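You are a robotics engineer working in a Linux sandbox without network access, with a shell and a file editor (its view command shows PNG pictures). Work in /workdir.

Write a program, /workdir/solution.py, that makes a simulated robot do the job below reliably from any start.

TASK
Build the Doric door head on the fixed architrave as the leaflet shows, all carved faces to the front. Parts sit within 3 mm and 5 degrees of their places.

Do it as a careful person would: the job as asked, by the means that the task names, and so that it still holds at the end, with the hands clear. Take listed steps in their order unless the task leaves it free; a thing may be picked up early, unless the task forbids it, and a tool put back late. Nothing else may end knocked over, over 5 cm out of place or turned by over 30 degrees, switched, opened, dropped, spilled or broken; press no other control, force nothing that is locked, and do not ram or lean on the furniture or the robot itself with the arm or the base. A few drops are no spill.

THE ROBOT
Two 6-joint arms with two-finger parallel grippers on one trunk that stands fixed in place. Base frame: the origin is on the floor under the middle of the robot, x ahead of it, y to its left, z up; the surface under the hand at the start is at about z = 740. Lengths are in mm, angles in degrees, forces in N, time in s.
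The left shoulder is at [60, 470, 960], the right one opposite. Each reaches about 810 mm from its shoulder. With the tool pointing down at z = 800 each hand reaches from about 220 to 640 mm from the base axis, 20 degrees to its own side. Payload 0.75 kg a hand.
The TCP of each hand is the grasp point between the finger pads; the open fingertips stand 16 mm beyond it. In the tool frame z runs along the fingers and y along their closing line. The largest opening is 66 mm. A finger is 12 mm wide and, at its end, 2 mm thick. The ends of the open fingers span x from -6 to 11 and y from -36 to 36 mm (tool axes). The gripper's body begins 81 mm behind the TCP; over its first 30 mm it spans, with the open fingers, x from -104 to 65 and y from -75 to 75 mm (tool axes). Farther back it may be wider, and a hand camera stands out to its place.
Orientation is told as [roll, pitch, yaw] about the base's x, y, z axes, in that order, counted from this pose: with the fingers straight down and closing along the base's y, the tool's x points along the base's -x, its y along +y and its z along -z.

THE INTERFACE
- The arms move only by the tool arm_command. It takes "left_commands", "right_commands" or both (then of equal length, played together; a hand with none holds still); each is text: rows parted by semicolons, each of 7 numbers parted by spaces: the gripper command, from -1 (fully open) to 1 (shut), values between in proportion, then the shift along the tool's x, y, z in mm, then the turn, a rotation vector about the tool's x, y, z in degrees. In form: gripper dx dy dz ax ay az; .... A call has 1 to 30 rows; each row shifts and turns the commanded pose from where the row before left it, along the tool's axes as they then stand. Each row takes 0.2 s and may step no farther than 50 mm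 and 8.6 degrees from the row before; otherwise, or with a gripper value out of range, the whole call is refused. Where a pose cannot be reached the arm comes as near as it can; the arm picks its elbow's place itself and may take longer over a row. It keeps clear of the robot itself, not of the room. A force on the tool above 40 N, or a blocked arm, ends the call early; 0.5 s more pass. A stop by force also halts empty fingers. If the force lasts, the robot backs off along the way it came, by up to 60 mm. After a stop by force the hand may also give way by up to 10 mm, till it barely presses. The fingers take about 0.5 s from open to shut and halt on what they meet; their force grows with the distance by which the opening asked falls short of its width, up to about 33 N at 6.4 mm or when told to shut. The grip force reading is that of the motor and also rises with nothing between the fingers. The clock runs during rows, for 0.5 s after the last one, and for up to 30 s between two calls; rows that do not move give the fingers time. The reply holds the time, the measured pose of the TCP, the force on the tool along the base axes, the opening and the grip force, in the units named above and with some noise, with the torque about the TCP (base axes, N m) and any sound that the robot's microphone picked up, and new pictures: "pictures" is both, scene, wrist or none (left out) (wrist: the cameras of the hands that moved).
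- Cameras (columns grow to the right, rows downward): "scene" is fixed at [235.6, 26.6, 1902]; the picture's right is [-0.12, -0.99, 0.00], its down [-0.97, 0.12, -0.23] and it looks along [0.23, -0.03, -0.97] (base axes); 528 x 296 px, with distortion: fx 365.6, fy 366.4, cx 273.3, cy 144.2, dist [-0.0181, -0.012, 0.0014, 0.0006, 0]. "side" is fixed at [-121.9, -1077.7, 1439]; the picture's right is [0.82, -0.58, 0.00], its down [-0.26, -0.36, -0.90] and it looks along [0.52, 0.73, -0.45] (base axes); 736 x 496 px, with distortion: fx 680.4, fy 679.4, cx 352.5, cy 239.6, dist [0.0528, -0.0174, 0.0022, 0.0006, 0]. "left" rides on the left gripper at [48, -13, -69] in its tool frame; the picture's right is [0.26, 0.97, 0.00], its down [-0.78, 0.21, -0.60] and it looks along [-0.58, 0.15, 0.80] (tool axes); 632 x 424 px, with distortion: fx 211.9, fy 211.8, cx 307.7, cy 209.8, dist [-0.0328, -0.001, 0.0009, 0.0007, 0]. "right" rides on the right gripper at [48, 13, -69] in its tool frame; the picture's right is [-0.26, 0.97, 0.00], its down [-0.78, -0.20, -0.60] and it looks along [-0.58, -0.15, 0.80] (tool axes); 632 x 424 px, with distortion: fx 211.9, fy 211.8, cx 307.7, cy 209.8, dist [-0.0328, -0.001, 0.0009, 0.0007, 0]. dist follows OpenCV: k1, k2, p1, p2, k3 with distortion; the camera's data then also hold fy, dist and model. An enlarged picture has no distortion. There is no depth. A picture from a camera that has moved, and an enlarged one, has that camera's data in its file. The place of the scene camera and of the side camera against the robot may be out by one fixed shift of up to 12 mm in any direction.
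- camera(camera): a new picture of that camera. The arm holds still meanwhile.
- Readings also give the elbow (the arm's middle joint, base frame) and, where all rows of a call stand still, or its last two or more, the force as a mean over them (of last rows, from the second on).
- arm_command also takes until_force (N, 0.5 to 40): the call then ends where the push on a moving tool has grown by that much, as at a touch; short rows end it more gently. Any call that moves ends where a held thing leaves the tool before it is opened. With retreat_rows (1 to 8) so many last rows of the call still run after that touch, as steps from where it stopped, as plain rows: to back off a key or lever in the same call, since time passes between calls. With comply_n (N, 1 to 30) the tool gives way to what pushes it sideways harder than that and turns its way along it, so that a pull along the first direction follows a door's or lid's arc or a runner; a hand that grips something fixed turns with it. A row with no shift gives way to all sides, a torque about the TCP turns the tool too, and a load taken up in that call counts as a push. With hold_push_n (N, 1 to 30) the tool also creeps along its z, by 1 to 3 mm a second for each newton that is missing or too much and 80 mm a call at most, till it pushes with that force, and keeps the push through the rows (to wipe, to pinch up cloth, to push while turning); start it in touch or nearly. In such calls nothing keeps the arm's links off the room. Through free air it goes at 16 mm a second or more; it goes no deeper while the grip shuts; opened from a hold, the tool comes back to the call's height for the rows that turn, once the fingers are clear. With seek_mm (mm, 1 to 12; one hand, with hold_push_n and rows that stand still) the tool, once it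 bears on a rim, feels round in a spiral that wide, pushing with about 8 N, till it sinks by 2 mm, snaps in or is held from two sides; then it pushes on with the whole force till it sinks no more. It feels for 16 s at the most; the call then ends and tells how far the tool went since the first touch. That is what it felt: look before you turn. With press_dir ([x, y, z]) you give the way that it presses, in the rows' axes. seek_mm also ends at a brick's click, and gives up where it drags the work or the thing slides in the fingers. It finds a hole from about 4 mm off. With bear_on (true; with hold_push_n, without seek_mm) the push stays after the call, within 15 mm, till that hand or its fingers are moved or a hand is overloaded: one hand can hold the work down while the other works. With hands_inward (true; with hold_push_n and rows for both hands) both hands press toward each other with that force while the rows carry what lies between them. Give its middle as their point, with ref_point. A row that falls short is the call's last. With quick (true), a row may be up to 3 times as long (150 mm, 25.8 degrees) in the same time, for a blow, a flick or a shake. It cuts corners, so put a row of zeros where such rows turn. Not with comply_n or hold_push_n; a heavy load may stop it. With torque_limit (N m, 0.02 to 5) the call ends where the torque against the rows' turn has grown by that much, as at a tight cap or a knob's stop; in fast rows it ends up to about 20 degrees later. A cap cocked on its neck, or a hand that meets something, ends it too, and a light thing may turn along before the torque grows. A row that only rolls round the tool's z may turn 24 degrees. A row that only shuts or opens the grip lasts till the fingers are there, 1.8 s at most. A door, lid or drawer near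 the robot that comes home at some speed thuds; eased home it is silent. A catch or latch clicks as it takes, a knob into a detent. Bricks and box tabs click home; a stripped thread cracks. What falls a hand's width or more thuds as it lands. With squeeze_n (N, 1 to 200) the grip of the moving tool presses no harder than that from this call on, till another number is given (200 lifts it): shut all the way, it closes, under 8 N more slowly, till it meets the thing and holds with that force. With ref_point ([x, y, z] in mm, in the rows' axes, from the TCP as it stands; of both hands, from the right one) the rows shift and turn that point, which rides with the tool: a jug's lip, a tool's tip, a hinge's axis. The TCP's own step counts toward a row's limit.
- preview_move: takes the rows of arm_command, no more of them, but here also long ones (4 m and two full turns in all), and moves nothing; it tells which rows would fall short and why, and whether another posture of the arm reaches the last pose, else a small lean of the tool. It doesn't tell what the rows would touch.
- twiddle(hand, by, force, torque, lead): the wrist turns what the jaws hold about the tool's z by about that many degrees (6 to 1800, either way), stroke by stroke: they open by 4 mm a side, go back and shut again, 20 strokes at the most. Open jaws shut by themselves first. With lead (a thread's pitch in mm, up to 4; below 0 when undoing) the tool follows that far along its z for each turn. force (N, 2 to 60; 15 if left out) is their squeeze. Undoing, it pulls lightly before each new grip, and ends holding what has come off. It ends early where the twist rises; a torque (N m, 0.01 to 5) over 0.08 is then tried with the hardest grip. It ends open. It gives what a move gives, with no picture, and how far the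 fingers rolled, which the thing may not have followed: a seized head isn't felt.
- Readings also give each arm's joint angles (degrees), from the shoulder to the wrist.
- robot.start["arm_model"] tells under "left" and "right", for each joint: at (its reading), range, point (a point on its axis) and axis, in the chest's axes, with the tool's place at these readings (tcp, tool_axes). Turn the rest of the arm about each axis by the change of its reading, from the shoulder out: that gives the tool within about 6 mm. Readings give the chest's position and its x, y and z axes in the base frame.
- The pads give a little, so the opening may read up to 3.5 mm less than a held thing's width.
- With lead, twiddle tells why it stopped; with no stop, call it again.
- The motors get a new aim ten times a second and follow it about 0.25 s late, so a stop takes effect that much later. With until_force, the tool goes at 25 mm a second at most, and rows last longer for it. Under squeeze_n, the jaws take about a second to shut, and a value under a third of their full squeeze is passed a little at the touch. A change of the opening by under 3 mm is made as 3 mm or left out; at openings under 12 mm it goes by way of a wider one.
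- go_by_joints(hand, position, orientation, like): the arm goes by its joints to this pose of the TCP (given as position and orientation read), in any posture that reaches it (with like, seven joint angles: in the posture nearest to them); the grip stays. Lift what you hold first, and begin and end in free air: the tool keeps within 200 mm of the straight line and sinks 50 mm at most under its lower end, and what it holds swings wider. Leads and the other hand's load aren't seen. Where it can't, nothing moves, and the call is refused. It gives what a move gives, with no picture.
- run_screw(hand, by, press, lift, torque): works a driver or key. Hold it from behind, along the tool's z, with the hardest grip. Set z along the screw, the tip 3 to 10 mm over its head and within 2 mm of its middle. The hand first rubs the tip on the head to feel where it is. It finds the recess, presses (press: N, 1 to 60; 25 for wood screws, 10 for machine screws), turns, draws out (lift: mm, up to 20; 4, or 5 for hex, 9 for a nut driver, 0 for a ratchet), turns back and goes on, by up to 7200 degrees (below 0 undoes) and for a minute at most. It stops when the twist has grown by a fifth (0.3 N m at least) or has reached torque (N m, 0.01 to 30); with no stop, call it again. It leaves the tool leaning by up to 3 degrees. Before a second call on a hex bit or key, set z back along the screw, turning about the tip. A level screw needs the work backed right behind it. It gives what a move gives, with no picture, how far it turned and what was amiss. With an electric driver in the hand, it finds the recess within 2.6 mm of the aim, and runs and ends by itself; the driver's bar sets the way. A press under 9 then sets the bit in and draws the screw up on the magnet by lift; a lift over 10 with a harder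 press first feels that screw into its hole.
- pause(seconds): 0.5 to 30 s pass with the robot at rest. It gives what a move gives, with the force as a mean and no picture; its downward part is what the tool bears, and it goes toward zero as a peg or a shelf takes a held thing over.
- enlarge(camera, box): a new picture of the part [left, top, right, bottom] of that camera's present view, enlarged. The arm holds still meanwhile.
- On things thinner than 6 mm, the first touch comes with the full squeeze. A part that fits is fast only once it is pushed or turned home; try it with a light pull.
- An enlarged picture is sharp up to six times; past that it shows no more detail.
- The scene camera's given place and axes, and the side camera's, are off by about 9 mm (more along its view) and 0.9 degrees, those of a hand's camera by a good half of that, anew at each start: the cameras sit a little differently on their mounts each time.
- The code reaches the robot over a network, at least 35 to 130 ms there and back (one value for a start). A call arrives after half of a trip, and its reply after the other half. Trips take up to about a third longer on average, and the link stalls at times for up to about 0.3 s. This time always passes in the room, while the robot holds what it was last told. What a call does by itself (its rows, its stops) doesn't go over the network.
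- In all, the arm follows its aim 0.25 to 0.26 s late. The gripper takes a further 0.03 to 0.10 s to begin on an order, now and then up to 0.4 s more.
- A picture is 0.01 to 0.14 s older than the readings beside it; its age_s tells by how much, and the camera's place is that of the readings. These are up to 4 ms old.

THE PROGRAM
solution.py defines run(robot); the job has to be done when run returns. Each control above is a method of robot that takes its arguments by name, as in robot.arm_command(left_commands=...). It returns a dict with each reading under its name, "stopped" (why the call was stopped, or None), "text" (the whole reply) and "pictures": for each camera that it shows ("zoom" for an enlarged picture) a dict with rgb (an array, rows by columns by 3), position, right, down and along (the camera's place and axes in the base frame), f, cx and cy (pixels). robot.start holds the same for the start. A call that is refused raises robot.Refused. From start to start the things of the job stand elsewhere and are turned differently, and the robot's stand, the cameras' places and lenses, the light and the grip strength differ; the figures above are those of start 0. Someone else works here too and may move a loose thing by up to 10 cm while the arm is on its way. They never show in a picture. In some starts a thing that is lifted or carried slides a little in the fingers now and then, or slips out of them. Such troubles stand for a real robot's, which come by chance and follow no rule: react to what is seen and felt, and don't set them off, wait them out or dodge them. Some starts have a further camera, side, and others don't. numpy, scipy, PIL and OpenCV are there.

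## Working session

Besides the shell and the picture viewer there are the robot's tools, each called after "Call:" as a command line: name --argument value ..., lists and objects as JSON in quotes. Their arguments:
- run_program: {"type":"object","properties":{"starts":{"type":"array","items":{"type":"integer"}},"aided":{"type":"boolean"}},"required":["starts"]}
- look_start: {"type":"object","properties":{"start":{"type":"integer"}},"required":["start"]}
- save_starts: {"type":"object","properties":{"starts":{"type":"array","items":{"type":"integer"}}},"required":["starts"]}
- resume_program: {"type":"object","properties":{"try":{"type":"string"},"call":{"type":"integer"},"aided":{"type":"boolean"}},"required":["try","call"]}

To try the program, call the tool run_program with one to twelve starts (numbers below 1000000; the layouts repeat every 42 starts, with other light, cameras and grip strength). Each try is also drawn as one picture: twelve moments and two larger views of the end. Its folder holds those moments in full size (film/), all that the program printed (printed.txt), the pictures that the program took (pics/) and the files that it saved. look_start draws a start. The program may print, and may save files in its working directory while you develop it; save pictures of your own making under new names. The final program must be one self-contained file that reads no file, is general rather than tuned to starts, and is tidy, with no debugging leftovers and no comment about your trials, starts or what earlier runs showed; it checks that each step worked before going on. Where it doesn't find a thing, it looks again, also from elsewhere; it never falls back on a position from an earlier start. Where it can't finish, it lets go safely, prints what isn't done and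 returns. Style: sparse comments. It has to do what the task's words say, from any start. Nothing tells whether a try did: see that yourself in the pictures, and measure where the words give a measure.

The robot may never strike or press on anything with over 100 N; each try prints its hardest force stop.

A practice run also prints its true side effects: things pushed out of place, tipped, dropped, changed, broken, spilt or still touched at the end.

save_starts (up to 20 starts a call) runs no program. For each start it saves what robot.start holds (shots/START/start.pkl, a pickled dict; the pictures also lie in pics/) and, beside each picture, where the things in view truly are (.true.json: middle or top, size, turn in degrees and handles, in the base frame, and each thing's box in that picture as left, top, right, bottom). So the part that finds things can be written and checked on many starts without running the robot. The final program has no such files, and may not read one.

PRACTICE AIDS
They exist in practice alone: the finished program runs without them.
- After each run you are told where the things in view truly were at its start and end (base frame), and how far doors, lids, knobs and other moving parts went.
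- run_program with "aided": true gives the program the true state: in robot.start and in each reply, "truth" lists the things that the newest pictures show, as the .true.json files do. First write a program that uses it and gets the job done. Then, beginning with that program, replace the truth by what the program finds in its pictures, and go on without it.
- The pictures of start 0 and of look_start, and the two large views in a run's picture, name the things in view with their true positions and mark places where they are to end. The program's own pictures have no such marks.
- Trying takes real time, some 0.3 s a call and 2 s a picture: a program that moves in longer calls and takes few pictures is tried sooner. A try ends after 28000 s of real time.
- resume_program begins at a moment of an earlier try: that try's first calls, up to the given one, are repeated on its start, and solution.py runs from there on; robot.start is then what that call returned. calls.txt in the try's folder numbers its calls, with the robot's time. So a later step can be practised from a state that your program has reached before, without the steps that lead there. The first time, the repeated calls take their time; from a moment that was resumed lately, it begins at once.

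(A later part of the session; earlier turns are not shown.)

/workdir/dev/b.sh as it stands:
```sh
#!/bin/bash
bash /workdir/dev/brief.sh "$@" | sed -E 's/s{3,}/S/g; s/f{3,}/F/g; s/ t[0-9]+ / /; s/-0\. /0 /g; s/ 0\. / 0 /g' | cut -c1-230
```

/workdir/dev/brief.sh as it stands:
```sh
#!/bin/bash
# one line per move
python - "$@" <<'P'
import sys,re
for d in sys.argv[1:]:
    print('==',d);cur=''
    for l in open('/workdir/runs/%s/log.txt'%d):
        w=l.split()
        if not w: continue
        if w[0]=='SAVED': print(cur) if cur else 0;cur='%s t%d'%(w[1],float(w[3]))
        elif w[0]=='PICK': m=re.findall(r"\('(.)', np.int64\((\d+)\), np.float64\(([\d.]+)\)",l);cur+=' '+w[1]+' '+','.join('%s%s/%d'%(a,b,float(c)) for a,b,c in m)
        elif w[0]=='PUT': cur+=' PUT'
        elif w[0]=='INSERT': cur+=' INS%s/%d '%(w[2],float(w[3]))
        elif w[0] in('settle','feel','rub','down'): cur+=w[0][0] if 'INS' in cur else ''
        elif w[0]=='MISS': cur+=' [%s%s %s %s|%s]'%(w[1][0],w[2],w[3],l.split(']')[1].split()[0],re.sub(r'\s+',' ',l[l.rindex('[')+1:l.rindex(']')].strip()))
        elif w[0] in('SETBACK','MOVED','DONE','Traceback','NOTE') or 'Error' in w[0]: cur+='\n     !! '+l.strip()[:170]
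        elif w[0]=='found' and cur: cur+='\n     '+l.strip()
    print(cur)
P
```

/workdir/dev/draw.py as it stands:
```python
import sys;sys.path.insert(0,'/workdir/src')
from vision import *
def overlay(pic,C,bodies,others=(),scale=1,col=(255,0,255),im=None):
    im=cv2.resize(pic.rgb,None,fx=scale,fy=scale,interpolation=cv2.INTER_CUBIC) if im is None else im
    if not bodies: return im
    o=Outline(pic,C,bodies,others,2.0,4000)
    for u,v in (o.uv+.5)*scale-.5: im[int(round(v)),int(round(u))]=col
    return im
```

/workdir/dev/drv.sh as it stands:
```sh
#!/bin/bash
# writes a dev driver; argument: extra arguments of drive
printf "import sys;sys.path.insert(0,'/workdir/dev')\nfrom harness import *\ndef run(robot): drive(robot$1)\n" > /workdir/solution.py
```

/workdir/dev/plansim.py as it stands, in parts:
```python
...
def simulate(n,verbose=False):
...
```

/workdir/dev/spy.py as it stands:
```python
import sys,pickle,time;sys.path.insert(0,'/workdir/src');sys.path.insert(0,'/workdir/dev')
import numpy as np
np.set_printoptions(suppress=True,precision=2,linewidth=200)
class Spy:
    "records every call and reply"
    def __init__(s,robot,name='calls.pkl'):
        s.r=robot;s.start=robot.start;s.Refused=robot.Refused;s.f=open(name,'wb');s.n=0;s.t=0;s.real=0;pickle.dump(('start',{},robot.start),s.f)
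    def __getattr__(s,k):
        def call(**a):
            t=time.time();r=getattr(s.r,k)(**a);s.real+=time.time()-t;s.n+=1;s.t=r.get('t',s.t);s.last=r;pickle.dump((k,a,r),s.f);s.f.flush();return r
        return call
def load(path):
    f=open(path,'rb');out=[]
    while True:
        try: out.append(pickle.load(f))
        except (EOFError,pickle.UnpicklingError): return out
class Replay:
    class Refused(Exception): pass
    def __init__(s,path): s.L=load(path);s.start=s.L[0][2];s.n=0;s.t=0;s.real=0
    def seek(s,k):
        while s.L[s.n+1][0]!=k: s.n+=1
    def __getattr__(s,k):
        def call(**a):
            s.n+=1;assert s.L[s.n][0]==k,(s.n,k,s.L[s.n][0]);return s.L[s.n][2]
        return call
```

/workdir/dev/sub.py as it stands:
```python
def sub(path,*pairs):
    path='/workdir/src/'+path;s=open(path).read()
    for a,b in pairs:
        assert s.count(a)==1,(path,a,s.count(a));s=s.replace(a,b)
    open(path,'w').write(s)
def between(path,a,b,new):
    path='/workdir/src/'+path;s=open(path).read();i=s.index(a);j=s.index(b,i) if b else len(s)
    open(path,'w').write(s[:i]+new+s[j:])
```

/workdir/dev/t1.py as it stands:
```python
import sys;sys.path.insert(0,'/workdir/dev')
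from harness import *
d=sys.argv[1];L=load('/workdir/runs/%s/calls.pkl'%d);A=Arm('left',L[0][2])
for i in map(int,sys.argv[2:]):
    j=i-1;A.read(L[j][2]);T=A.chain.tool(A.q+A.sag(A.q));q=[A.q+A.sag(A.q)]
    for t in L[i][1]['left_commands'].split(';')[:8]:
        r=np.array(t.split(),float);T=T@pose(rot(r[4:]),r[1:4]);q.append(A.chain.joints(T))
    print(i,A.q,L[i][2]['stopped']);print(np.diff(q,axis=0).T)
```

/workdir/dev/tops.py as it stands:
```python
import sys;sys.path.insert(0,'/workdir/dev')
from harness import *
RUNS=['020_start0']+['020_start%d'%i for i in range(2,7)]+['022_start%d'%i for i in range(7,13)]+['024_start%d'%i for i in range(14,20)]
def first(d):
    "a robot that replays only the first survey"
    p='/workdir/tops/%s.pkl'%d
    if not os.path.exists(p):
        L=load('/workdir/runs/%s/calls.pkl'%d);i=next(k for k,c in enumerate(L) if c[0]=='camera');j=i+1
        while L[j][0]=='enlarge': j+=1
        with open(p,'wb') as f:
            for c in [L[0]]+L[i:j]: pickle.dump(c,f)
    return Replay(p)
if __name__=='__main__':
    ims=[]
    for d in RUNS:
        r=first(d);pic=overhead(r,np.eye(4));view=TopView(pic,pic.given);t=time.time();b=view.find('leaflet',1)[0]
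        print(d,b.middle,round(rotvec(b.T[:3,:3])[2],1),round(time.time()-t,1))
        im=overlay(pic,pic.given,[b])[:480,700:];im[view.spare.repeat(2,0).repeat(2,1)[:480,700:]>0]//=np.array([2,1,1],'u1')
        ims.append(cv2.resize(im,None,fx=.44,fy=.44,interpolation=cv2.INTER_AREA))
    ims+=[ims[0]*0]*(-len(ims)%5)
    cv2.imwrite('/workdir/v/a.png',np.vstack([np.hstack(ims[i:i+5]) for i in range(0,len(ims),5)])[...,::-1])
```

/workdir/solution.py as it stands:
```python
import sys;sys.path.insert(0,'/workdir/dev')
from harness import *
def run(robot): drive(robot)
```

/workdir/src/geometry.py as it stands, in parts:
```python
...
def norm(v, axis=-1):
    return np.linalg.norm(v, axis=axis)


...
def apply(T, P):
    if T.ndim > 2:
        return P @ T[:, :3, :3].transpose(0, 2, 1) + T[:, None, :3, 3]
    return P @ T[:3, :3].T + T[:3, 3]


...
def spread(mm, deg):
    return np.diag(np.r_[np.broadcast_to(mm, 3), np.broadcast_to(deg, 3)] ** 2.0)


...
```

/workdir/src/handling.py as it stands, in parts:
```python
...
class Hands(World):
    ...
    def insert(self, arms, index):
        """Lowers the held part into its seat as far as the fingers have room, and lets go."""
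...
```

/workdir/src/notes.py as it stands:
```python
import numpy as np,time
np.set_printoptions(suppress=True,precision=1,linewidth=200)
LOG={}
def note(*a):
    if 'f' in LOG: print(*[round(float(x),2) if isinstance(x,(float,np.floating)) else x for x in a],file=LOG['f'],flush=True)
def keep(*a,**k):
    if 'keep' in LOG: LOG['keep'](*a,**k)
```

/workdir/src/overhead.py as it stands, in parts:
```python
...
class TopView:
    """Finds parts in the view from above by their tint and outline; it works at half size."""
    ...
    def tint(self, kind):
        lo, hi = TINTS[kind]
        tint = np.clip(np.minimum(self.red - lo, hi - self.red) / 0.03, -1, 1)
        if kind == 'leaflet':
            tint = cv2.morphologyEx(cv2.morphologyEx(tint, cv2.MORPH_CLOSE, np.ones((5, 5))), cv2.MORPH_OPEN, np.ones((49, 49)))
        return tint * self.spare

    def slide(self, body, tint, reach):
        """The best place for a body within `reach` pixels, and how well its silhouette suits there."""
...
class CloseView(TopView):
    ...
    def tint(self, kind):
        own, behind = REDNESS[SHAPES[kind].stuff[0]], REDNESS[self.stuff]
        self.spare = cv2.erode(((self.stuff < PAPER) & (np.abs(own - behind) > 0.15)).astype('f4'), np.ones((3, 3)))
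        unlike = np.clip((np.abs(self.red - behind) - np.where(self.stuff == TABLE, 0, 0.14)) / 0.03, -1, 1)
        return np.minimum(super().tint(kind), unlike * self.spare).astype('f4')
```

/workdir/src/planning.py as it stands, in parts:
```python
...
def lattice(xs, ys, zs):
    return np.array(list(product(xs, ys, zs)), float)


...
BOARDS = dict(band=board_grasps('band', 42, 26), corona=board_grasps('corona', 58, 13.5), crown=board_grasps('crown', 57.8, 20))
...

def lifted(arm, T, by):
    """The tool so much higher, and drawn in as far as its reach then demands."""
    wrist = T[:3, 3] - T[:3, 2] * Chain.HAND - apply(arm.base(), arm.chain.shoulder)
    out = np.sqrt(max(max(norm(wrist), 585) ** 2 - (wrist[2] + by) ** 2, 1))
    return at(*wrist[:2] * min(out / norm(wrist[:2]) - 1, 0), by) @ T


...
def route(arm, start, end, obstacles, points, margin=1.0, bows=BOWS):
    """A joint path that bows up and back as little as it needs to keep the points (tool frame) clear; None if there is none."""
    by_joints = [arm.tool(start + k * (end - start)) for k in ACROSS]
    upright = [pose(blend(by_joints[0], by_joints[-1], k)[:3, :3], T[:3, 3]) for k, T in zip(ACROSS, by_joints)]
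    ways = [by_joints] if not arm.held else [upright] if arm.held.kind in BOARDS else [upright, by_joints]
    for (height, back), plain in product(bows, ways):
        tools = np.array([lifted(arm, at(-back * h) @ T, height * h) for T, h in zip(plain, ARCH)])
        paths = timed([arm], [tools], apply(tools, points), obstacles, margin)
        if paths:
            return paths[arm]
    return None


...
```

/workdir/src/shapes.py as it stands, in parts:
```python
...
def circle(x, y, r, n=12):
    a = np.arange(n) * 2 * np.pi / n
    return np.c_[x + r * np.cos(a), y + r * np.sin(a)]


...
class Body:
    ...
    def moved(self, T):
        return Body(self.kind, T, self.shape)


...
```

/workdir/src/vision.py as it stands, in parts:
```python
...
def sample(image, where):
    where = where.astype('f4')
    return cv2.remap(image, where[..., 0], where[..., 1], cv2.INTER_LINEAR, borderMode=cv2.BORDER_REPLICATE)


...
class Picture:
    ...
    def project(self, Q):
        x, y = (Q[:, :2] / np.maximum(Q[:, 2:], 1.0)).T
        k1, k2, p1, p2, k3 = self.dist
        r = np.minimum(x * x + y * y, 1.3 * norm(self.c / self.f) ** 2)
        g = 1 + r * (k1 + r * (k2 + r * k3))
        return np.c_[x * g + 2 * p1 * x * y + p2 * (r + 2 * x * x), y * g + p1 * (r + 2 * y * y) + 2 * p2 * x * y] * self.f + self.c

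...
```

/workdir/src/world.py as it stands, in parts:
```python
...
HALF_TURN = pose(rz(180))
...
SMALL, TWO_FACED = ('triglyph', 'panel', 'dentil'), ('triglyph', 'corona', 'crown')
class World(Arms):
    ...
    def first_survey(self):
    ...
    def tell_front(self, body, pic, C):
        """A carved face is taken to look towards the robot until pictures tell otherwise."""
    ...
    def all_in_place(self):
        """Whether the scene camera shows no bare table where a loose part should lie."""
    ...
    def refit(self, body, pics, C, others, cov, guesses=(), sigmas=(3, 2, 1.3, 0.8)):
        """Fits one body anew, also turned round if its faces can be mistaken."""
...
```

```bash
cd /workdir; sed -i "s/j=i-1;A.read/j=i-1-(L[i-1][0]=='camera');A.read/" dev/t1.py; python dev/t1.py 024_start17 381 390 393; cat /tmp/sim1.txt | sed 's/ba> //; s/co> cr>//; s/tr> //g' | grep -v -E "^[0-9]+ ok [0-9]+s (pa> |de> )* *$"; wc -l /tmp/sim1.txt
```

```text
381 [-21.   62.3  47.5  18.4  32.2 -28.8] stopped in row 4 (left hand): the force on the tool passed its limit at 40 N (the readings are from after the stop); the commanded pose is now the measured one
[[-0.  -0.  -0.  -0.4 -0.4 -0.6 -0.7 -0.8]
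 [-1.4 -1.7 -1.8 -1.7 -1.8 -1.8 -1.8 -1.8]
 [ 0.4 -0.8 -0.6 -0.8 -0.4  0.8  0.6  1.2]
 [-0.3 -0.8 -0.9 -0.9 -0.9 -0.9 -0.9 -0.8]
 [ 0.9  1.8  2.3  2.4  2.   1.5  1.   0.4]
 [ 0.4  1.   1.1  1.2  1.3  1.3  1.3  1.3]]
390 [-21.   56.1  41.3   9.5  62.8 -18. ] stopped in row 5 (left hand): the force on the tool passed its limit at 40 N (the readings are from after the stop); the commanded pose is now the measured one
[[ 0.  -0.  -0.  -0.3 -0.4 -0.7 -0.9 -1. ]
 [-2.2 -1.8 -2.1 -2.2 -2.  -1.7 -1.4 -1.1]
 [ 0.2 -0.1 -0.1  0.5  0.1 -0.1 -0.1 -0.1]
 [-0.4 -0.1 -0.1 -0.2 -0.3 -0.3 -0.4 -0.4]
 [ 1.7  1.9  2.2  1.9  1.7  1.5  1.1  0.7]
 [ 0.5  0.3  0.4  0.4  0.5  0.6  0.7  0.7]]
393 [-21.   53.   41.2   8.9  71.6 -16.9] None
[[-0.  -0.  -0.  -0.3 -0.4 -0.7 -0.9 -1.1]
 [-2.1 -1.8 -2.1 -2.2 -2.1 -1.7 -1.4 -1.1]
 [ 0.1 -0.  -0.   0.6  0.3 -0.  -0.  -0. ]
 [-0.3 -0.1 -0.1 -0.1 -0.2 -0.3 -0.4 -0.4]
 [ 1.5  1.8  2.1  1.9  1.6  1.4  1.   0.6]
 [ 0.2  0.3  0.3  0.4  0.4  0.5  0.6  0.6]]
137 ok 30s pa> DRAG   
2 /tmp/sim1.txt
```

```bash
cd /workdir; python - <<'E'
import sys;sys.path.insert(0,'/workdir/dev')
from sub import *
sub('planning.py',("""def lifted(arm, T, by):
    \"\"\"The tool so much higher, and drawn in as far as its reach then demands.\"\"\"""","""def lifted(arm, T, by, reach=585):
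    \"\"\"The tool so much higher, and drawn in as far as the wrist's reach then demands.\"\"\""""),("max(norm(wrist), 585)","max(norm(wrist), reach)"),
("""    ways = [by_joints] if not arm.held else [upright] if arm.held.kind in BOARDS else [upright, by_joints]
""","""    heavy = arm.held and arm.held.kind in BOARDS
    ways = [upright] if heavy else [upright, by_joints] if arm.held else [by_joints]
"""),("lifted(arm, at(-back * h) @ T, height * h) for","lifted(arm, at(-back * h) @ T, height * h, 550 if heavy else 585) for"))
E
cat /tmp/sim1.txt; ps aux | grep plansim | head -4 | cut -c1-100; grep -h -A1 "facing corona" runs/02[14]_start{4,17,19}/log.txt runs/022*/log.txt 2>/dev/null | grep facing | tr -s ' \n' ' ' | sed 's/facing corona/|/g'
```

```text
136 ok 30s tr> tr> pa> ba> co> cr>  
137 ok 30s tr> pa> DRAG ba> co> cr>  
agent     8224  0.0  0.0   7696  3204 ?        S    09:45   0:00 timeout 1500 python dev/plansim.py 
 | 157.61 148.16 13.45 | 70.15 68.26 15.34 | 57.35 53.3 19.39 | 58.63 55.28 22.74 | 71.28 71.91 22.11 | 74.01 70.13 25.99 | 122.76 117.4 31.35 | 154.66 145.6 13.06 | 84.57 82.58 15.05 | 63.21 58.26 20.0 | 69.07 63.22 25.85 | 84.6 84.35 26.1 | 94.99 88.48 32.61 | 357.36 346.1 15.26 | 113.35 113.16 15.45 | 95.86 90.1 21.21 | 98.72 91.55 28.38 | 124.21 124.94 27.65 | 141.86 135.06 34.45 | 370.84 357.28 17.56 | 147.01 143.89 20.68 | 111.02 108.36 23.34 | 119.56 116.94 25.96 | 136.19 142.84 19.3 | 144.37 135.1 28.58 | 140.65 137.66 31.57 | 324.69 319.2 9.49 | 156.84 152.37 13.96 | 121.36 113.68 21.64 | 128.28 122.36 27.56 | 154.56 150.44 31.67 | 266.72 255.35 15.37 | 332.09 324.76 11.33 | 106.07 103.81 13.6 | 102.01 100.41 15.19 | 101.18 99.41 16.97 | 103.23 101.39 18.81 | 131.33 127.6 22.54 | 135.25 134.45 23.34 | 129.65 120.35 32.64 | 349.42 337.87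 15.55 
```

```bash
cd /workdir; cat > dev/t2.py <<'E'
import sys;sys.path.insert(0,'/workdir/dev')
from tops import *
ims=[]
for d in RUNS:
    s=int(d.split('start')[1]);r=first(d);J=Job(r);got={}
    def tell(body,pic,C):
        if body.kind=='corona': got.update(b=body,pic=pic,C=C)
    J.tell_front=tell;J.first_survey();pickle.dump((got['b'].T,got['pic'],got['C']),open('/workdir/tops/corona%d.pkl'%s,'wb'))
E
timeout 550 python dev/t2.py; ls tops/corona* | wc -l
```

```text
18
```

```bash
cd /workdir; cat > dev/t3.py <<'E'
import sys;sys.path.insert(0,'/workdir/dev')
from harness import *
ims=[]
for s in [0,2,3,4,5,6,7,8,9,10,11,12,14,15,16,17,18,19]:
    T,pic,C=pickle.load(open('/workdir/tops/corona%d.pkl'%s,'rb'))
    if T[0,0]<0: T=T@HALF_TURN
    col=[];prof=[]
    for x in(-120,120):
        P=lattice(x+np.arange(-16,16,.5),np.arange(-34,34,.5),[CORONA_H+9]);uv=pic.project(apply(inv(C)@T,P)).reshape(64,-1,2)
        im=np.clip(sample(pic.rgb,uv)*1.4,0,255).astype('u1');im[:4,60]=im[:4,76]=(0,0,255);col.append(im)
    def tan(y):
        P=np.array([[(x+a,y+b,CORONA_H+5) for a,b in np.vstack([circle(0,0,2.5,8),[(0,0)]])] for x in(-120,120)]).reshape(-1,3)
        return sample(pic.red,pic.project(apply(inv(C)@T,P))[None]).mean()
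    print(s,np.round([1000*(tan(y)-tan(20)) for y in range(-12,13,4)]).astype(int))
    ims.append(np.vstack(col))
cv2.imwrite('/workdir/v/a.png',np.vstack([np.hstack(ims[:9]),np.hstack(ims[9:])])[...,::-1])
E
python dev/t3.py
```

```text
0 [  3  55 107  70  11   0  -1]
2 [-6 43 92 56  3 -2 -2]
3 [ 11  64 104  66  13  -1  -3]
4 [-2 35 88 65 12  0 -1]
5 [-1 52 95 64 11 -3 -5]
6 [-5 27 81 60  9 -1 -2]
7 [-5 32 91 61  8  0 -1]
8 [ 2 38 96 66 16  5 -2]
9 [  4  64 103  67  14  -1  -2]
10 [ 18  78 109  78  21   1  -1]
11 [-2 48 92 61 10 -1 -3]
12 [-5 40 96 56  3 -6 -5]
14 [ 18  80 106  53  11   1  -2]
15 [  0  55 104  67  11  -1  -3]
16 [ 30  91 107  54  11  -1  -5]
17 [  2  67 103  62   9  -2  -4]
18 [ 0 43 94 60  8  0  0]
19 [-4 30 82 47  1 -1 -2]
```

```bash
cd /workdir; python - <<'E'
import sys;sys.path.insert(0,'/workdir/dev')
from sub import *
between('world.py',"    def tell_front(","    def all_in_place(",'''    def tell_front(self, body, pic, C):
        """The crown's front shows by its outline, the corona's by its pins and a triglyph's by its grooves."""
        def suits(T):
            if body.kind == 'crown':
                view = TopView(pic, C)
                return view.slide(body.moved(T), view.tint('crown'), 4)[0]
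            P = lattice((-122, -120, -118, 118, 120, 122), (-6, -4, -2), [CORONA_H + 5])
            return sample(pic.red, pic.project(apply(inv(C) @ T, P))[None]).mean()

        if body.kind == 'triglyph':
            if body.T[:2, 1] @ body.T[:2, 3] < 0:
                body.T = body.T @ HALF_TURN
            body.facing = 4.0
            self.refit(body, [pic], C, [b for b in self.bodies if b is not body], spread((3, 3, 0.1), (0.1, 0.1, 3)))
        elif body.kind in TWO_FACED:
            lead = suits(body.T) - suits(body.T @ HALF_TURN)
            body.T, body.facing = body.T if lead > 0 else body.T @ HALF_TURN, 400 * abs(lead)
            note('   facing', body.kind, 400 * lead)  #D

''')
E
sleep 540; cat /tmp/sim1.txt | sed 's/ba> //; s/co> cr>//; s/tr> //g' | grep -v -E "^[0-9]+ ok [0-9]+s (pa> |de> |DRAG )* *$"; wc -l /tmp/sim1.txt; grep -c DRAG /tmp/sim1.txt
```

```text
145 ok 55s pa> pa>(10)   
169 ok 30s pa(7) pa>   
173 ok 27s ! pa>  {'there is no way for the right hand': 1} 
176 ok 18s pa(8)   
177 ok 23s pa(7) pa>   
199 ok 26s pa(8) DRAG   
64 /tmp/sim1.txt
20
```

```bash
cd /workdir; python -c "
import sys;sys.path.insert(0,'/workdir/dev')
from plansim import *
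simulate(173,True)" | grep -E "PICK|PUT|PLAN|^173" | head -12 | cut -c1-220; bash dev/drv.sh ",limit=8"; rm -f runs/020_*/calls.pkl runs/010_*/calls.pkl.none
```

```text
PLAN triglyph 3 2.67 14.47 1.33 1.33 False
PICK triglyph [ 573.  -435.8  779. ] [('r', np.int64(223), np.float64(40.0), array([ 0.,  0., 53.]), array([ 0.3,  0.4, -0.9]))]
PUT triglyph [ 375. -300.  740.] [   0.    0. -120.]
PLAN triglyph 3 2.67 14.47 1.33 1.33 False
PICK triglyph [ 495.9 -299.9  779. ] [('r', np.int64(7), np.float64(52.0), array([ 0., -7., 53.]), array([ 0.5, -0.2, -0.9]))]
PLAN triglyph 2 2.88 14.62 1.33 1.55 False
PICK triglyph [ 488.5 -445.5  779. ] [('r', np.int64(7), np.float64(52.0), array([ 0., -7., 53.]), array([ 0.4, -0.3, -0.9]))]
PLAN triglyph 1 inf 14.8 1.13 inf True
PICK triglyph [ 360.1 -431.9  779. ] [('r', np.int64(216), np.float64(40.0), array([ 0.,  0., 53.]), array([ 0.,  0., -1.]))]
PUT triglyph [ 275. -125.  740.] [  0.   0. 150.]
PLAN triglyph 0 2.82 14.47 1.48 1.33 False
PICK triglyph [ 275. -125.  779.] [('l', np.int64(7), np.float64(52.0), array([ 0., -7., 53.]), array([-0.2, -0.4, -0.9]))]
```

Call:
run_program --starts '[14,15,16,18,4,9]'

```text
start 14: the program ran to its end; ended at 1400 s after 1045 calls; force stops 3, the hardest at 40 N; side effects: none; picture: runs/025_start14/film.png
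truly, at the start (base frame, mm): grooved triglyph middle [387.0, -195.0, 779.0], turned -89.0 degrees; grooved triglyph middle [438.0, -396.0, 779.0], turned -125.0 degrees; grooved triglyph middle [641.0, -247.0, 779.0], turned -62.0 degrees; grooved triglyph middle [614.0, -452.0, 779.0], turned -69.0 degrees; rosette panel middle [633.0, -335.0, 773.0], turned -109.0 degrees; rosette panel middle [683.0, -464.0, 773.0], turned -90.0 degrees; rosette panel middle [703.0, -354.0, 773.0], turned -94.0 degrees; slotted dentil band middle [558.0, 257.0, 762.0], turned -1.0 degrees; dovetailed dentil middle [414.0, 191.0, 751.0], turned -49.0 degrees; dovetailed dentil middle [509.0, 27.0, 751.0], turned -130.0 degrees; dovetailed dentil middle [449.0, 86.0, 751.0], turned -118.0 degrees; dovetailed dentil middle [513.0, -70.0, 751.0], turned -77.0 degrees; dovetailed dentil middle [416.0, -8.0, 751.0], turned -108.0 degrees; dovetailed dentil middle [460.0, -91.0, 751.0], turned -53.0 degrees; dovetailed dentil middle [380.0, -75.0, 751.0], turned -124.0 degrees; dovetailed dentil middle [466.0, -218.0, 751.0], turned -92.0 degrees
truly, at the end (base frame, mm): grooved triglyph middle [570.0, -77.0, 837.0], turned -90.0 degrees; grooved triglyph middle [570.0, 151.0, 837.0], turned -90.0 degrees; grooved triglyph middle [570.0, -191.0, 837.0], turned -90.0 degrees; grooved triglyph middle [570.0, 37.0, 837.0], turned -90.0 degrees; rosette panel middle [570.0, -134.0, 831.0], turned -90.0 degrees; rosette panel middle [571.0, -21.0, 831.0], turned -90.0 degrees; rosette panel middle [571.0, 93.0, 831.0], turned -90.0 degrees; slotted dentil band middle [569.0, -21.0, 886.0], turned -90.0 degrees; dovetailed dentil middle [543.0, 54.0, 888.0], turned -90.0 degrees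; dovetailed dentil middle [543.0, 104.0, 888.0], turned -90.0 degrees; dovetailed dentil middle [543.0, 154.0, 888.0], turned -90.0 degrees; dovetailed dentil middle [543.0, -46.0, 888.0], turned -90.0 degrees; dovetailed dentil middle [543.0, -96.0, 888.0], turned -90.0 degrees; dovetailed dentil middle [543.0, -146.0, 888.0], turned -90.0 degrees; dovetailed dentil middle [543.0, 4.0, 888.0], turned -90.0 degrees; dovetailed dentil middle [543.0, -196.0, 888.0], turned -90.0 degrees
Setback: the panel does not go in
Setback: the panel cannot be seated as it is held
Setback: a move was stopped: stopped in row 4 (left hand): the force on the tool passed its limit at 40 N (the readings are from after the stop); the commanded pose is now the measured one
Setback: a move was stopped: stopped in row 5 (left hand): the force on the tool passed its limit at 40 N (the readings are from after the stop); the commanded pose is now the measured one
Setback: a move was stopped: stopped in row 5 (left hand): the force on the tool passed its limit at 40 N (the readings are from after the stop); the commanded pose is now the measured one
The door head is built.

start 15: the program ran to its end; ended at 1048 s after 766 calls; force stops 0; side effects: none; picture: runs/025_start15/film.png
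truly, at the start (base frame, mm): grooved triglyph middle [368.0, -327.0, 779.0], turned -94.0 degrees; grooved triglyph middle [371.0, -457.0, 779.0], turned -91.0 degrees; grooved triglyph middle [453.0, -426.0, 779.0], turned -112.0 degrees; grooved triglyph middle [552.0, -458.0, 779.0], turned -95.0 degrees; rosette panel middle [673.0, -357.0, 773.0], turned -68.0 degrees; rosette panel middle [620.0, -461.0, 773.0], turned -77.0 degrees; rosette panel middle [700.0, -516.0, 773.0], turned -96.0 degrees; slotted dentil band middle [646.0, 154.0, 762.0], turned 2.0 degrees; dovetailed dentil middle [371.0, -25.0, 751.0], turned -119.0 degrees; dovetailed dentil middle [489.0, 69.0, 751.0], turned -65.0 degrees; dovetailed dentil middle [477.0, 17.0, 751.0], turned -60.0 degrees; dovetailed dentil middle [447.0, -48.0, 751.0], turned -43.0 degrees; dovetailed dentil middle [513.0, -198.0, 751.0], turned -76.0 degrees; dovetailed dentil middle [394.0, -100.0, 751.0], turned -89.0 degrees; dovetailed dentil middle [431.0, -205.0, 751.0], turned -78.0 degrees; dovetailed dentil middle [464.0, -355.0, 751.0], turned -83.0 degrees
truly, at the end (base frame, mm): grooved triglyph middle [570.0, -63.0, 837.0], turned -90.0 degrees; grooved triglyph middle [570.0, 51.0, 837.0], turned -90.0 degrees; grooved triglyph middle [570.0, -177.0, 837.0], turned -90.0 degrees; grooved triglyph middle [570.0, -291.0, 837.0], turned -90.0 degrees; rosette panel middle [571.0, -233.0, 831.0], turned -90.0 degrees; rosette panel middle [570.0, -120.0, 831.0], turned -90.0 degrees; rosette panel middle [570.0, -6.0, 831.0], turned -90.0 degrees; slotted dentil band middle [569.0, -120.0, 886.0], turned -90.0 degrees; dovetailed dentil middle [543.0, 55.0, 888.0], turned -90.0 degrees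; dovetailed dentil middle [543.0, 5.0, 888.0], turned -90.0 degrees; dovetailed dentil middle [543.0, -95.0, 888.0], turned -90.0 degrees; dovetailed dentil middle [543.0, -195.0, 888.0], turned -90.0 degrees; dovetailed dentil middle [543.0, -45.0, 888.0], turned -90.0 degrees; dovetailed dentil middle [543.0, -145.0, 888.0], turned -90.0 degrees; dovetailed dentil middle [543.0, -295.0, 888.0], turned -90.0 degrees; dovetailed dentil middle [543.0, -245.0, 888.0], turned -90.0 degrees
Setback: the dentil does not sit well in the hand
The door head is built.

start 16: the program ran to its end; ended at 1071 s after 782 calls; force stops 0; side effects: none; picture: runs/025_start16/film.png
truly, at the start (base frame, mm): grooved triglyph middle [384.0, -341.0, 779.0], turned -66.0 degrees; grooved triglyph middle [439.0, -489.0, 779.0], turned -62.0 degrees; grooved triglyph middle [496.0, -387.0, 779.0], turned -93.0 degrees; grooved triglyph middle [528.0, -561.0, 779.0], turned -88.0 degrees; rosette panel middle [683.0, -310.0, 773.0], turned -123.0 degrees; rosette panel middle [618.0, -527.0, 773.0], turned -85.0 degrees; rosette panel middle [620.0, -413.0, 773.0], turned -78.0 degrees; slotted dentil band middle [706.0, 150.0, 762.0], turned 0.0 degrees; dovetailed dentil middle [370.0, -17.0, 751.0], turned -81.0 degrees; dovetailed dentil middle [508.0, -89.0, 751.0], turned -110.0 degrees; dovetailed dentil middle [378.0, -122.0, 751.0], turned -95.0 degrees; dovetailed dentil middle [480.0, -33.0, 751.0], turned -48.0 degrees; dovetailed dentil middle [509.0, -186.0, 751.0], turned -114.0 degrees; dovetailed dentil middle [444.0, -196.0, 751.0], turned -95.0 degrees; dovetailed dentil middle [345.0, -172.0, 751.0], turned -107.0 degrees; dovetailed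 dentil middle [461.0, -315.0, 751.0], turned -55.0 degrees
truly, at the end (base frame, mm): grooved triglyph middle [570.0, 51.0, 837.0], turned -90.0 degrees; grooved triglyph middle [570.0, -63.0, 837.0], turned -90.0 degrees; grooved triglyph middle [570.0, -291.0, 837.0], turned -90.0 degrees; grooved triglyph middle [570.0, -177.0, 837.0], turned -90.0 degrees; rosette panel middle [571.0, -6.0, 831.0], turned -90.0 degrees; rosette panel middle [570.0, -120.0, 831.0], turned -90.0 degrees; rosette panel middle [571.0, -235.0, 831.0], turned -90.0 degrees; slotted dentil band middle [569.0, -120.0, 886.0], turned -90.0 degrees; dovetailed dentil middle [544.0, 55.0, 888.0], turned -90.0 degrees; dovetailed dentil middle [544.0, -45.0, 888.0], turned -90.0 degrees; dovetailed dentil middle [544.0, -145.0, 888.0], turned -90.0 degrees; dovetailed dentil middle [543.0, -245.0, 888.0], turned -90.0 degrees; dovetailed dentil middle [544.0, 5.0, 888.0], turned -90.0 degrees; dovetailed dentil middle [544.0, -195.0, 888.0], turned -90.0 degrees; dovetailed dentil middle [543.0, -295.0, 888.0], turned -90.0 degrees; dovetailed dentil middle [544.0, -95.0, 888.0], turned -90.0 degrees
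The door head is built.

start 18: the program ran to its end; ended at 1149 s after 807 calls; force stops 0; side effects: none; picture: runs/025_start18/film.png
truly, at the start (base frame, mm): grooved triglyph middle [373.0, -311.0, 779.0], turned -56.0 degrees; grooved triglyph middle [442.0, -413.0, 779.0], turned -65.0 degrees; grooved triglyph middle [543.0, -308.0, 779.0], turned -128.0 degrees; grooved triglyph middle [517.0, -433.0, 779.0], turned -103.0 degrees; rosette panel middle [717.0, -220.0, 773.0], turned -88.0 degrees; rosette panel middle [627.0, -320.0, 773.0], turned -72.0 degrees; rosette panel middle [723.0, -375.0, 773.0], turned -91.0 degrees; slotted dentil band middle [578.0, 265.0, 762.0], turned -1.0 degrees; dovetailed dentil middle [368.0, 112.0, 751.0], turned -123.0 degrees; dovetailed dentil middle [494.0, 145.0, 751.0], turned -90.0 degrees; dovetailed dentil middle [472.0, 72.0, 751.0], turned -88.0 degrees; dovetailed dentil middle [515.0, -10.0, 751.0], turned -80.0 degrees; dovetailed dentil middle [452.0, -12.0, 751.0], turned -72.0 degrees; dovetailed dentil middle [500.0, -99.0, 751.0], turned -100.0 degrees; dovetailed dentil middle [431.0, -121.0, 751.0], turned -116.0 degrees; dovetailed dentil middle [375.0, -177.0, 751.0], turned -90.0 degrees
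truly, at the end (base frame, mm): grooved triglyph middle [570.0, 37.0, 837.0], turned -90.0 degrees; grooved triglyph middle [570.0, 151.0, 837.0], turned -90.0 degrees; grooved triglyph middle [570.0, -77.0, 837.0], turned -90.0 degrees; grooved triglyph middle [570.0, -191.0, 837.0], turned -90.0 degrees; rosette panel middle [570.0, 94.0, 831.0], turned -90.0 degrees; rosette panel middle [570.0, -134.0, 831.0], turned -90.0 degrees; rosette panel middle [570.0, -20.0, 831.0], turned -90.0 degrees; slotted dentil band middle [569.0, -21.0, 886.0], turned -90.0 degrees; dovetailed dentil middle [543.0, 154.0, 888.0], turned -90.0 degrees; dovetailed dentil middle [543.0, 54.0, 888.0], turned -90.0 degrees; dovetailed dentil middle [543.0, 104.0, 888.0], turned -90.0 degrees; dovetailed dentil middle [543.0, -196.0, 888.0], turned -90.0 degrees; dovetailed dentil middle [543.0, -146.0, 888.0], turned -90.0 degrees; dovetailed dentil middle [543.0, -96.0, 888.0], turned -90.0 degrees; dovetailed dentil middle [543.0, 4.0, 888.0], turned -90.0 degrees; dovetailed dentil middle [543.0, -46.0, 888.0], turned -90.0 degrees
Setback: the dentil is not where it was
The door head is built.

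start 4: the program ran to its end; ended at 1031 s after 745 calls; force stops 0; side effects: none; picture: runs/025_start4/film.png
truly, at the start (base frame, mm): grooved triglyph middle [331.0, -215.0, 779.0], turned -69.0 degrees; grooved triglyph middle [477.0, -386.0, 779.0], turned -98.0 degrees; grooved triglyph middle [525.0, -282.0, 779.0], turned -82.0 degrees; grooved triglyph middle [560.0, -400.0, 779.0], turned -89.0 degrees; rosette panel middle [649.0, -235.0, 773.0], turned -65.0 degrees; rosette panel middle [624.0, -432.0, 773.0], turned -91.0 degrees; rosette panel middle [702.0, -368.0, 773.0], turned -85.0 degrees; slotted dentil band middle [721.0, 257.0, 762.0], turned -6.0 degrees; dovetailed dentil middle [508.0, 109.0, 751.0], turned -67.0 degrees; dovetailed dentil middle [363.0, 58.0, 751.0], turned -115.0 degrees; dovetailed dentil middle [456.0, 56.0, 751.0], turned -88.0 degrees; dovetailed dentil middle [508.0, 24.0, 751.0], turned -99.0 degrees; dovetailed dentil middle [448.0, -6.0, 751.0], turned -114.0 degrees; dovetailed dentil middle [471.0, -115.0, 751.0], turned -111.0 degrees; dovetailed dentil middle [404.0, -151.0, 751.0], turned -103.0 degrees; dovetailed dentil middle [444.0, -206.0, 751.0], turned -93.0 degrees
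truly, at the end (base frame, mm): grooved triglyph middle [570.0, 151.0, 837.0], turned -90.0 degrees; grooved triglyph middle [570.0, -77.0, 837.0], turned -90.0 degrees; grooved triglyph middle [570.0, -191.0, 837.0], turned -90.0 degrees; grooved triglyph middle [570.0, 37.0, 837.0], turned -90.0 degrees; rosette panel middle [571.0, -20.0, 831.0], turned -90.0 degrees; rosette panel middle [570.0, -135.0, 831.0], turned -90.0 degrees; rosette panel middle [571.0, 93.0, 831.0], turned -90.0 degrees; slotted dentil band middle [569.0, -21.0, 886.0], turned -90.0 degrees; dovetailed dentil middle [544.0, 5.0, 888.0], turned -90.0 degrees; dovetailed dentil middle [544.0, 155.0, 888.0], turned -90.0 degrees; dovetailed dentil middle [544.0, 105.0, 888.0], turned -90.0 degrees; dovetailed dentil middle [544.0, 54.0, 888.0], turned -90.0 degrees; dovetailed dentil middle [544.0, -95.0, 888.0], turned -90.0 degrees; dovetailed dentil middle [544.0, -45.0, 888.0], turned -90.0 degrees; dovetailed dentil middle [543.0, -195.0, 888.0], turned -90.0 degrees; dovetailed dentil middle [544.0, -145.0, 888.0], turned -90.0 degrees
The door head is built.

start 9: the program ran to its end; ended at 1151 s after 831 calls; force stops 0; side effects: none; picture: runs/025_start9/film.png
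truly, at the start (base frame, mm): grooved triglyph middle [355.0, -290.0, 779.0], turned -98.0 degrees; grooved triglyph middle [461.0, -457.0, 779.0], turned -106.0 degrees; grooved triglyph middle [544.0, -304.0, 779.0], turned -117.0 degrees; grooved triglyph middle [465.0, -314.0, 779.0], turned -97.0 degrees; rosette panel middle [641.0, -302.0, 773.0], turned -59.0 degrees; rosette panel middle [604.0, -436.0, 773.0], turned -96.0 degrees; rosette panel middle [707.0, -405.0, 773.0], turned -76.0 degrees; slotted dentil band middle [712.0, 261.0, 762.0], turned -3.0 degrees; dovetailed dentil middle [464.0, 231.0, 751.0], turned -83.0 degrees; dovetailed dentil middle [513.0, 78.0, 751.0], turned -107.0 degrees; dovetailed dentil middle [513.0, 160.0, 751.0], turned -63.0 degrees; dovetailed dentil middle [514.0, -14.0, 751.0], turned -70.0 degrees; dovetailed dentil middle [454.0, 64.0, 751.0], turned -62.0 degrees; dovetailed dentil middle [441.0, -44.0, 751.0], turned -57.0 degrees; dovetailed dentil middle [377.0, -71.0, 751.0], turned -71.0 degrees; dovetailed dentil middle [498.0, -150.0, 751.0], turned -72.0 degrees
truly, at the end (base frame, mm): grooved triglyph middle [570.0, -77.0, 837.0], turned -90.0 degrees; grooved triglyph middle [570.0, 151.0, 837.0], turned -90.0 degrees; grooved triglyph middle [570.0, 37.0, 837.0], turned -90.0 degrees; grooved triglyph middle [570.0, -191.0, 837.0], turned -90.0 degrees; rosette panel middle [570.0, -135.0, 831.0], turned -90.0 degrees; rosette panel middle [571.0, -20.0, 831.0], turned -90.0 degrees; rosette panel middle [571.0, 94.0, 831.0], turned -90.0 degrees; slotted dentil band middle [569.0, -21.0, 886.0], turned -90.0 degrees; dovetailed dentil middle [544.0, 154.0, 888.0], turned -90.0 degrees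; dovetailed dentil middle [544.0, 54.0, 888.0], turned -90.0 degrees; dovetailed dentil middle [543.0, 4.0, 888.0], turned -90.0 degrees; dovetailed dentil middle [544.0, -46.0, 888.0], turned -90.0 degrees; dovetailed dentil middle [544.0, 104.0, 888.0], turned -90.0 degrees; dovetailed dentil middle [543.0, -196.0, 888.0], turned -90.0 degrees; dovetailed dentil middle [543.0, -146.0, 888.0], turned -90.0 degrees; dovetailed dentil middle [543.0, -96.0, 888.0], turned -90.0 degrees
Setback: a move was stopped: stopped in row 4 (right hand): the held thing left the tool; the commanded pose is now the measured one
The door head is built.
```

```bash
cd /workdir; bash dev/b.sh 025_start14 | cut -c1-200 | sed -n 9,26p; for s in 15 16 18 4 9; do bash dev/b.sh 025_start$s | grep -E "panel|!!|^[0-9]+ band" | cut -c1-130; done; grep -h DRAG runs/025*/log.txt; ls runs/025_start16/film
```

```text
214 panel r169/33 INS2/10 ssffdd [p2 0.4 0.47|-1. -0.4 0.5 0.5 1.4 0.6]
243 panel r550/33 INS1/28 SFd [p1 0.47 0.44|0.5 -2.9 2.3 -1.1 -0.5 -0.6]
274 panel r744/33 PUT
291 panel l76/33 INS0/20 SFr INS0/20 Sff INS0/10 SF INS0/10 S INS0/10 S
     !! SETBACK 368 the panel does not go in PUT
394 panel l200/33 INS0/10 SFr INS0/10 SFr INS0/0 SFr INS0/0 Sffddrd
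     !! SETBACK 478 the panel cannot be seated as it is held PUT
504 panel l68/33 INS0/36 SFd [p0 0.24 0.36|-0.2 -0.1 1.1 -0.8 0.4 -0.7]
534 [p0 0.38 0.42|1.8 -0.4 0.9 0.4 -3.3 1.3] [p1 0.44 0.48|3. 0.7 0.7 0.8 -2.2 1.4] [p2 0.49 0.5|2.7 -0.9 0.7 -0.4 -2.4 -0.5]
542 band l114/42 PUT
561 band l12/42,r183/42 INS0/0 SFd [b0 0.38 0.43|0.6 -0.9 1.4 -1.3 -0.1 -0.4] [b0 0.56 0.57|0.6 -0.7 -0.1 0.2 -0.1 -0.]
602 dentil l33/28 INS0/0 Sffd [d0 0.37 0.41|0.2 0.1 -1.4 0.1 2. 0.6]
630 dentil r33/28 INS7/0 SFd [d7 0.36 0.42|-1.9 0.2 3.9 -0.8 -1.1 -1.3] [d7 0.36 0.41|1.3 0.2 -0.5 1. 0.4 -0.1]
662 dentil r33/28 INS6/0 SFd [d6 0.37 0.42|-0.8 -0.1 2.4 -0.9 -0.8 -1.5] [d6 0.34 0.35|0.6 0.1 0.2 0.7 -1. -0.1]
693 dentil l33/28 INS1/0 SFd [d1 0.33 0.38|1.1 -0.3 -1.2 -0.1 0 0.2]
724 dentil r35/28 INS5/0 Sffd [d5 0.4 0.42|-0.9 -0.2 2. -0.9 -0.5 -1.1]
754 dentil l39/28 INS2/0 SFd [d2 0.32 0.34|-1.1 -0.1 1.3 -0.1 0.5 0.1]
784 dentil r43/28 INS4/0 SFrd [d4 0.1 0.41|0.2 -1.1 0.9 -0.6 4.6 -0.7] [d4 0.2 0.39|1.6 -0.5 1.4 -0.3 3.9 -0.8]
181 panel r535/33 INS1/10 SFdd [p1 0.5 0.52|-0.5 -0.5 0.7 -0.3 0.1 -0.3]
219 panel r773/33 INS2/10 Sffd [p2 0.47 0.51|-0.8 -0.1 0.9 -0.4 0.9 -0.1]
249 panel r565/33 INS0/44 SFd [p0 0.53 0.61|0. -0.7 0.8 -0.8 0 -0.1]
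293 band l208/42 PUT
310 band l6/42,r183/42 INS0/0 SFd [b0 0.52 0.52|0.4 0.1 -0.2 -0.2 0 -0.2] [b0 0.56 0.56|-0.2 0.7 0.2 0 -0.2 -0.2]
     !! SETBACK 396 the dentil does not sit well in the hand PUT
     !! DONE {'triglyph': 0, 'panel': 0, 'band': 0, 'dentil': 0, 'corona': 0, 'crown': 0}
177 panel r227/33 INS2/10 SFd [p2 0.51 0.54|-0.7 0 0.1 0.4 0.7 -0.1]
211 panel r245/33 INS0/36 SFd INS0/36 Sffd INS0/36 Sffdd INS0/36 Sffd INS0/36 SFdd [p0 0.3 0.43|-0.7 -1.2 1.3 -1. 0.3 -0.7]
300 panel r535/33 INS1/20 ssffdd [p1 0.41 0.41|-0.3 -1. 1.1 -0.5 -0.3 -0.1]
336 band l16/42
347 band l166/42 PUT
363 band l6/42,r183/42 INS0/0 SFd [b0 0.47 0.52|0.5 -1.6 -0.3 -0.2 -0.5 -0.2] [b0 0.6 0.61|0.9 -0.1 -0.5 0.2 -0.1 0.2]
     !! DONE {'triglyph': 0, 'panel': 0, 'band': 0, 'dentil': 0, 'corona': 0, 'crown': 0}
195 panel r535/33 INS2/20 SFd [p2 0.49 0.55|-0.6 0.2 0.8 -0.4 1.2 0.7]
228 panel r565/33 INS1/44 SFrd [p1 0.51 0.55|0.3 -0.9 0.7 -0.5 0.2 -0.4]
260 panel r727/33 PUT
278 panel l74/33 INS0/28 SFr INS0/28 Sffd [p0 0.46 0.5|0.8 2.2 2.1 1.2 -0.6 1.1] [p0 0.47 0.49|1.5 -0.4 0.8 0.4 -2.8 1.4]
335 band l174/42 PUT
352 band l12/42,r183/42 INS0/0 SFd [b0 0.63 0.64|-0.1 0.3 -0.3 -0.1 0 -0.] [b0 0.6 0.62|0.6 1. -0.4 0.1 -0.1 0.2]
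     !! SETBACK 427 the dentil is not where it was
     !! DONE {'triglyph': 0, 'panel': 0, 'band': 0, 'dentil': 0, 'corona': 0, 'crown': 0}
189 panel r169/33 INS2/10 SFdd [p2 0.52 0.49|-0.8 -0.5 0.5 -0.4 0.6 0.5]
223 panel r565/33 INS1/44 Sffd [p1 0.55 0.61|-0.1 0.5 0.6 -0.6 0.2 0.2]
249 panel r690/33 PUT
266 panel l198/33 INS0/10 SFd [p0 0.39 0.48|-0.8 1.6 2. 1.1 0 0.7] [p0 0.5 0.51|1.2 -0.4 0.8 0 -2.4 0.5]
309 band l160/42 PUT
328 band l16/42,r183/42 INS0/0 SFd [b0 0.65 0.68|0.6 -0.8 0.6 0.1 -0.2 -0.3] [b0 0.57 0.57|0.2 -0.3 -0.2 0.4 -0.5 0.1]
     !! DONE {'triglyph': 0, 'panel': 0, 'band': 0, 'dentil': 0, 'corona': 0, 'crown': 0}
201 panel r243/33 INS1/28 SFd [p1 0.51 0.61|-0.4 0 0.9 -0.6 0.7 -0.1]
232 panel r780/33 INS2/0 Sffd [p2 0.47 0.47|-0.4 -2.6 2. -1.2 0.1 -0.6]
263 panel r672/33 PUT
280 panel l198/33 INS0/20 SFd INS0/10 SF INS0/10 SFrd [p0 0.45 0.5|-0.1 0.8 0.6 0.2 0.2 -0.3]
363 band l160/42 PUT
381 band l12/42,r185/42 INS0/0 SFd [b0 0.62 0.65|0.3 -0.9 0.3 -0.2 -0.2 -0.3] [b0 0.58 0.59|-0.6 -0.5 -0.1 0 0.2 -0.1]
     !! SETBACK 688 in row 4 (right hand): the held thing left the tool; the commanded pose is now the measured one PUT
     !! DONE {'triglyph': 0, 'panel': 0, 'band': 0, 'dentil': 0, 'corona': 0, 'crown': 0}
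DRAG band -180
00_0s.png
01_60s.png
02_122s.png
03_178s.png
04_253s.png
05_363s.png
06_490s.png
07_612s.png
08_688s.png
09_795s.png
10_933s.png
11_1071s.png
```

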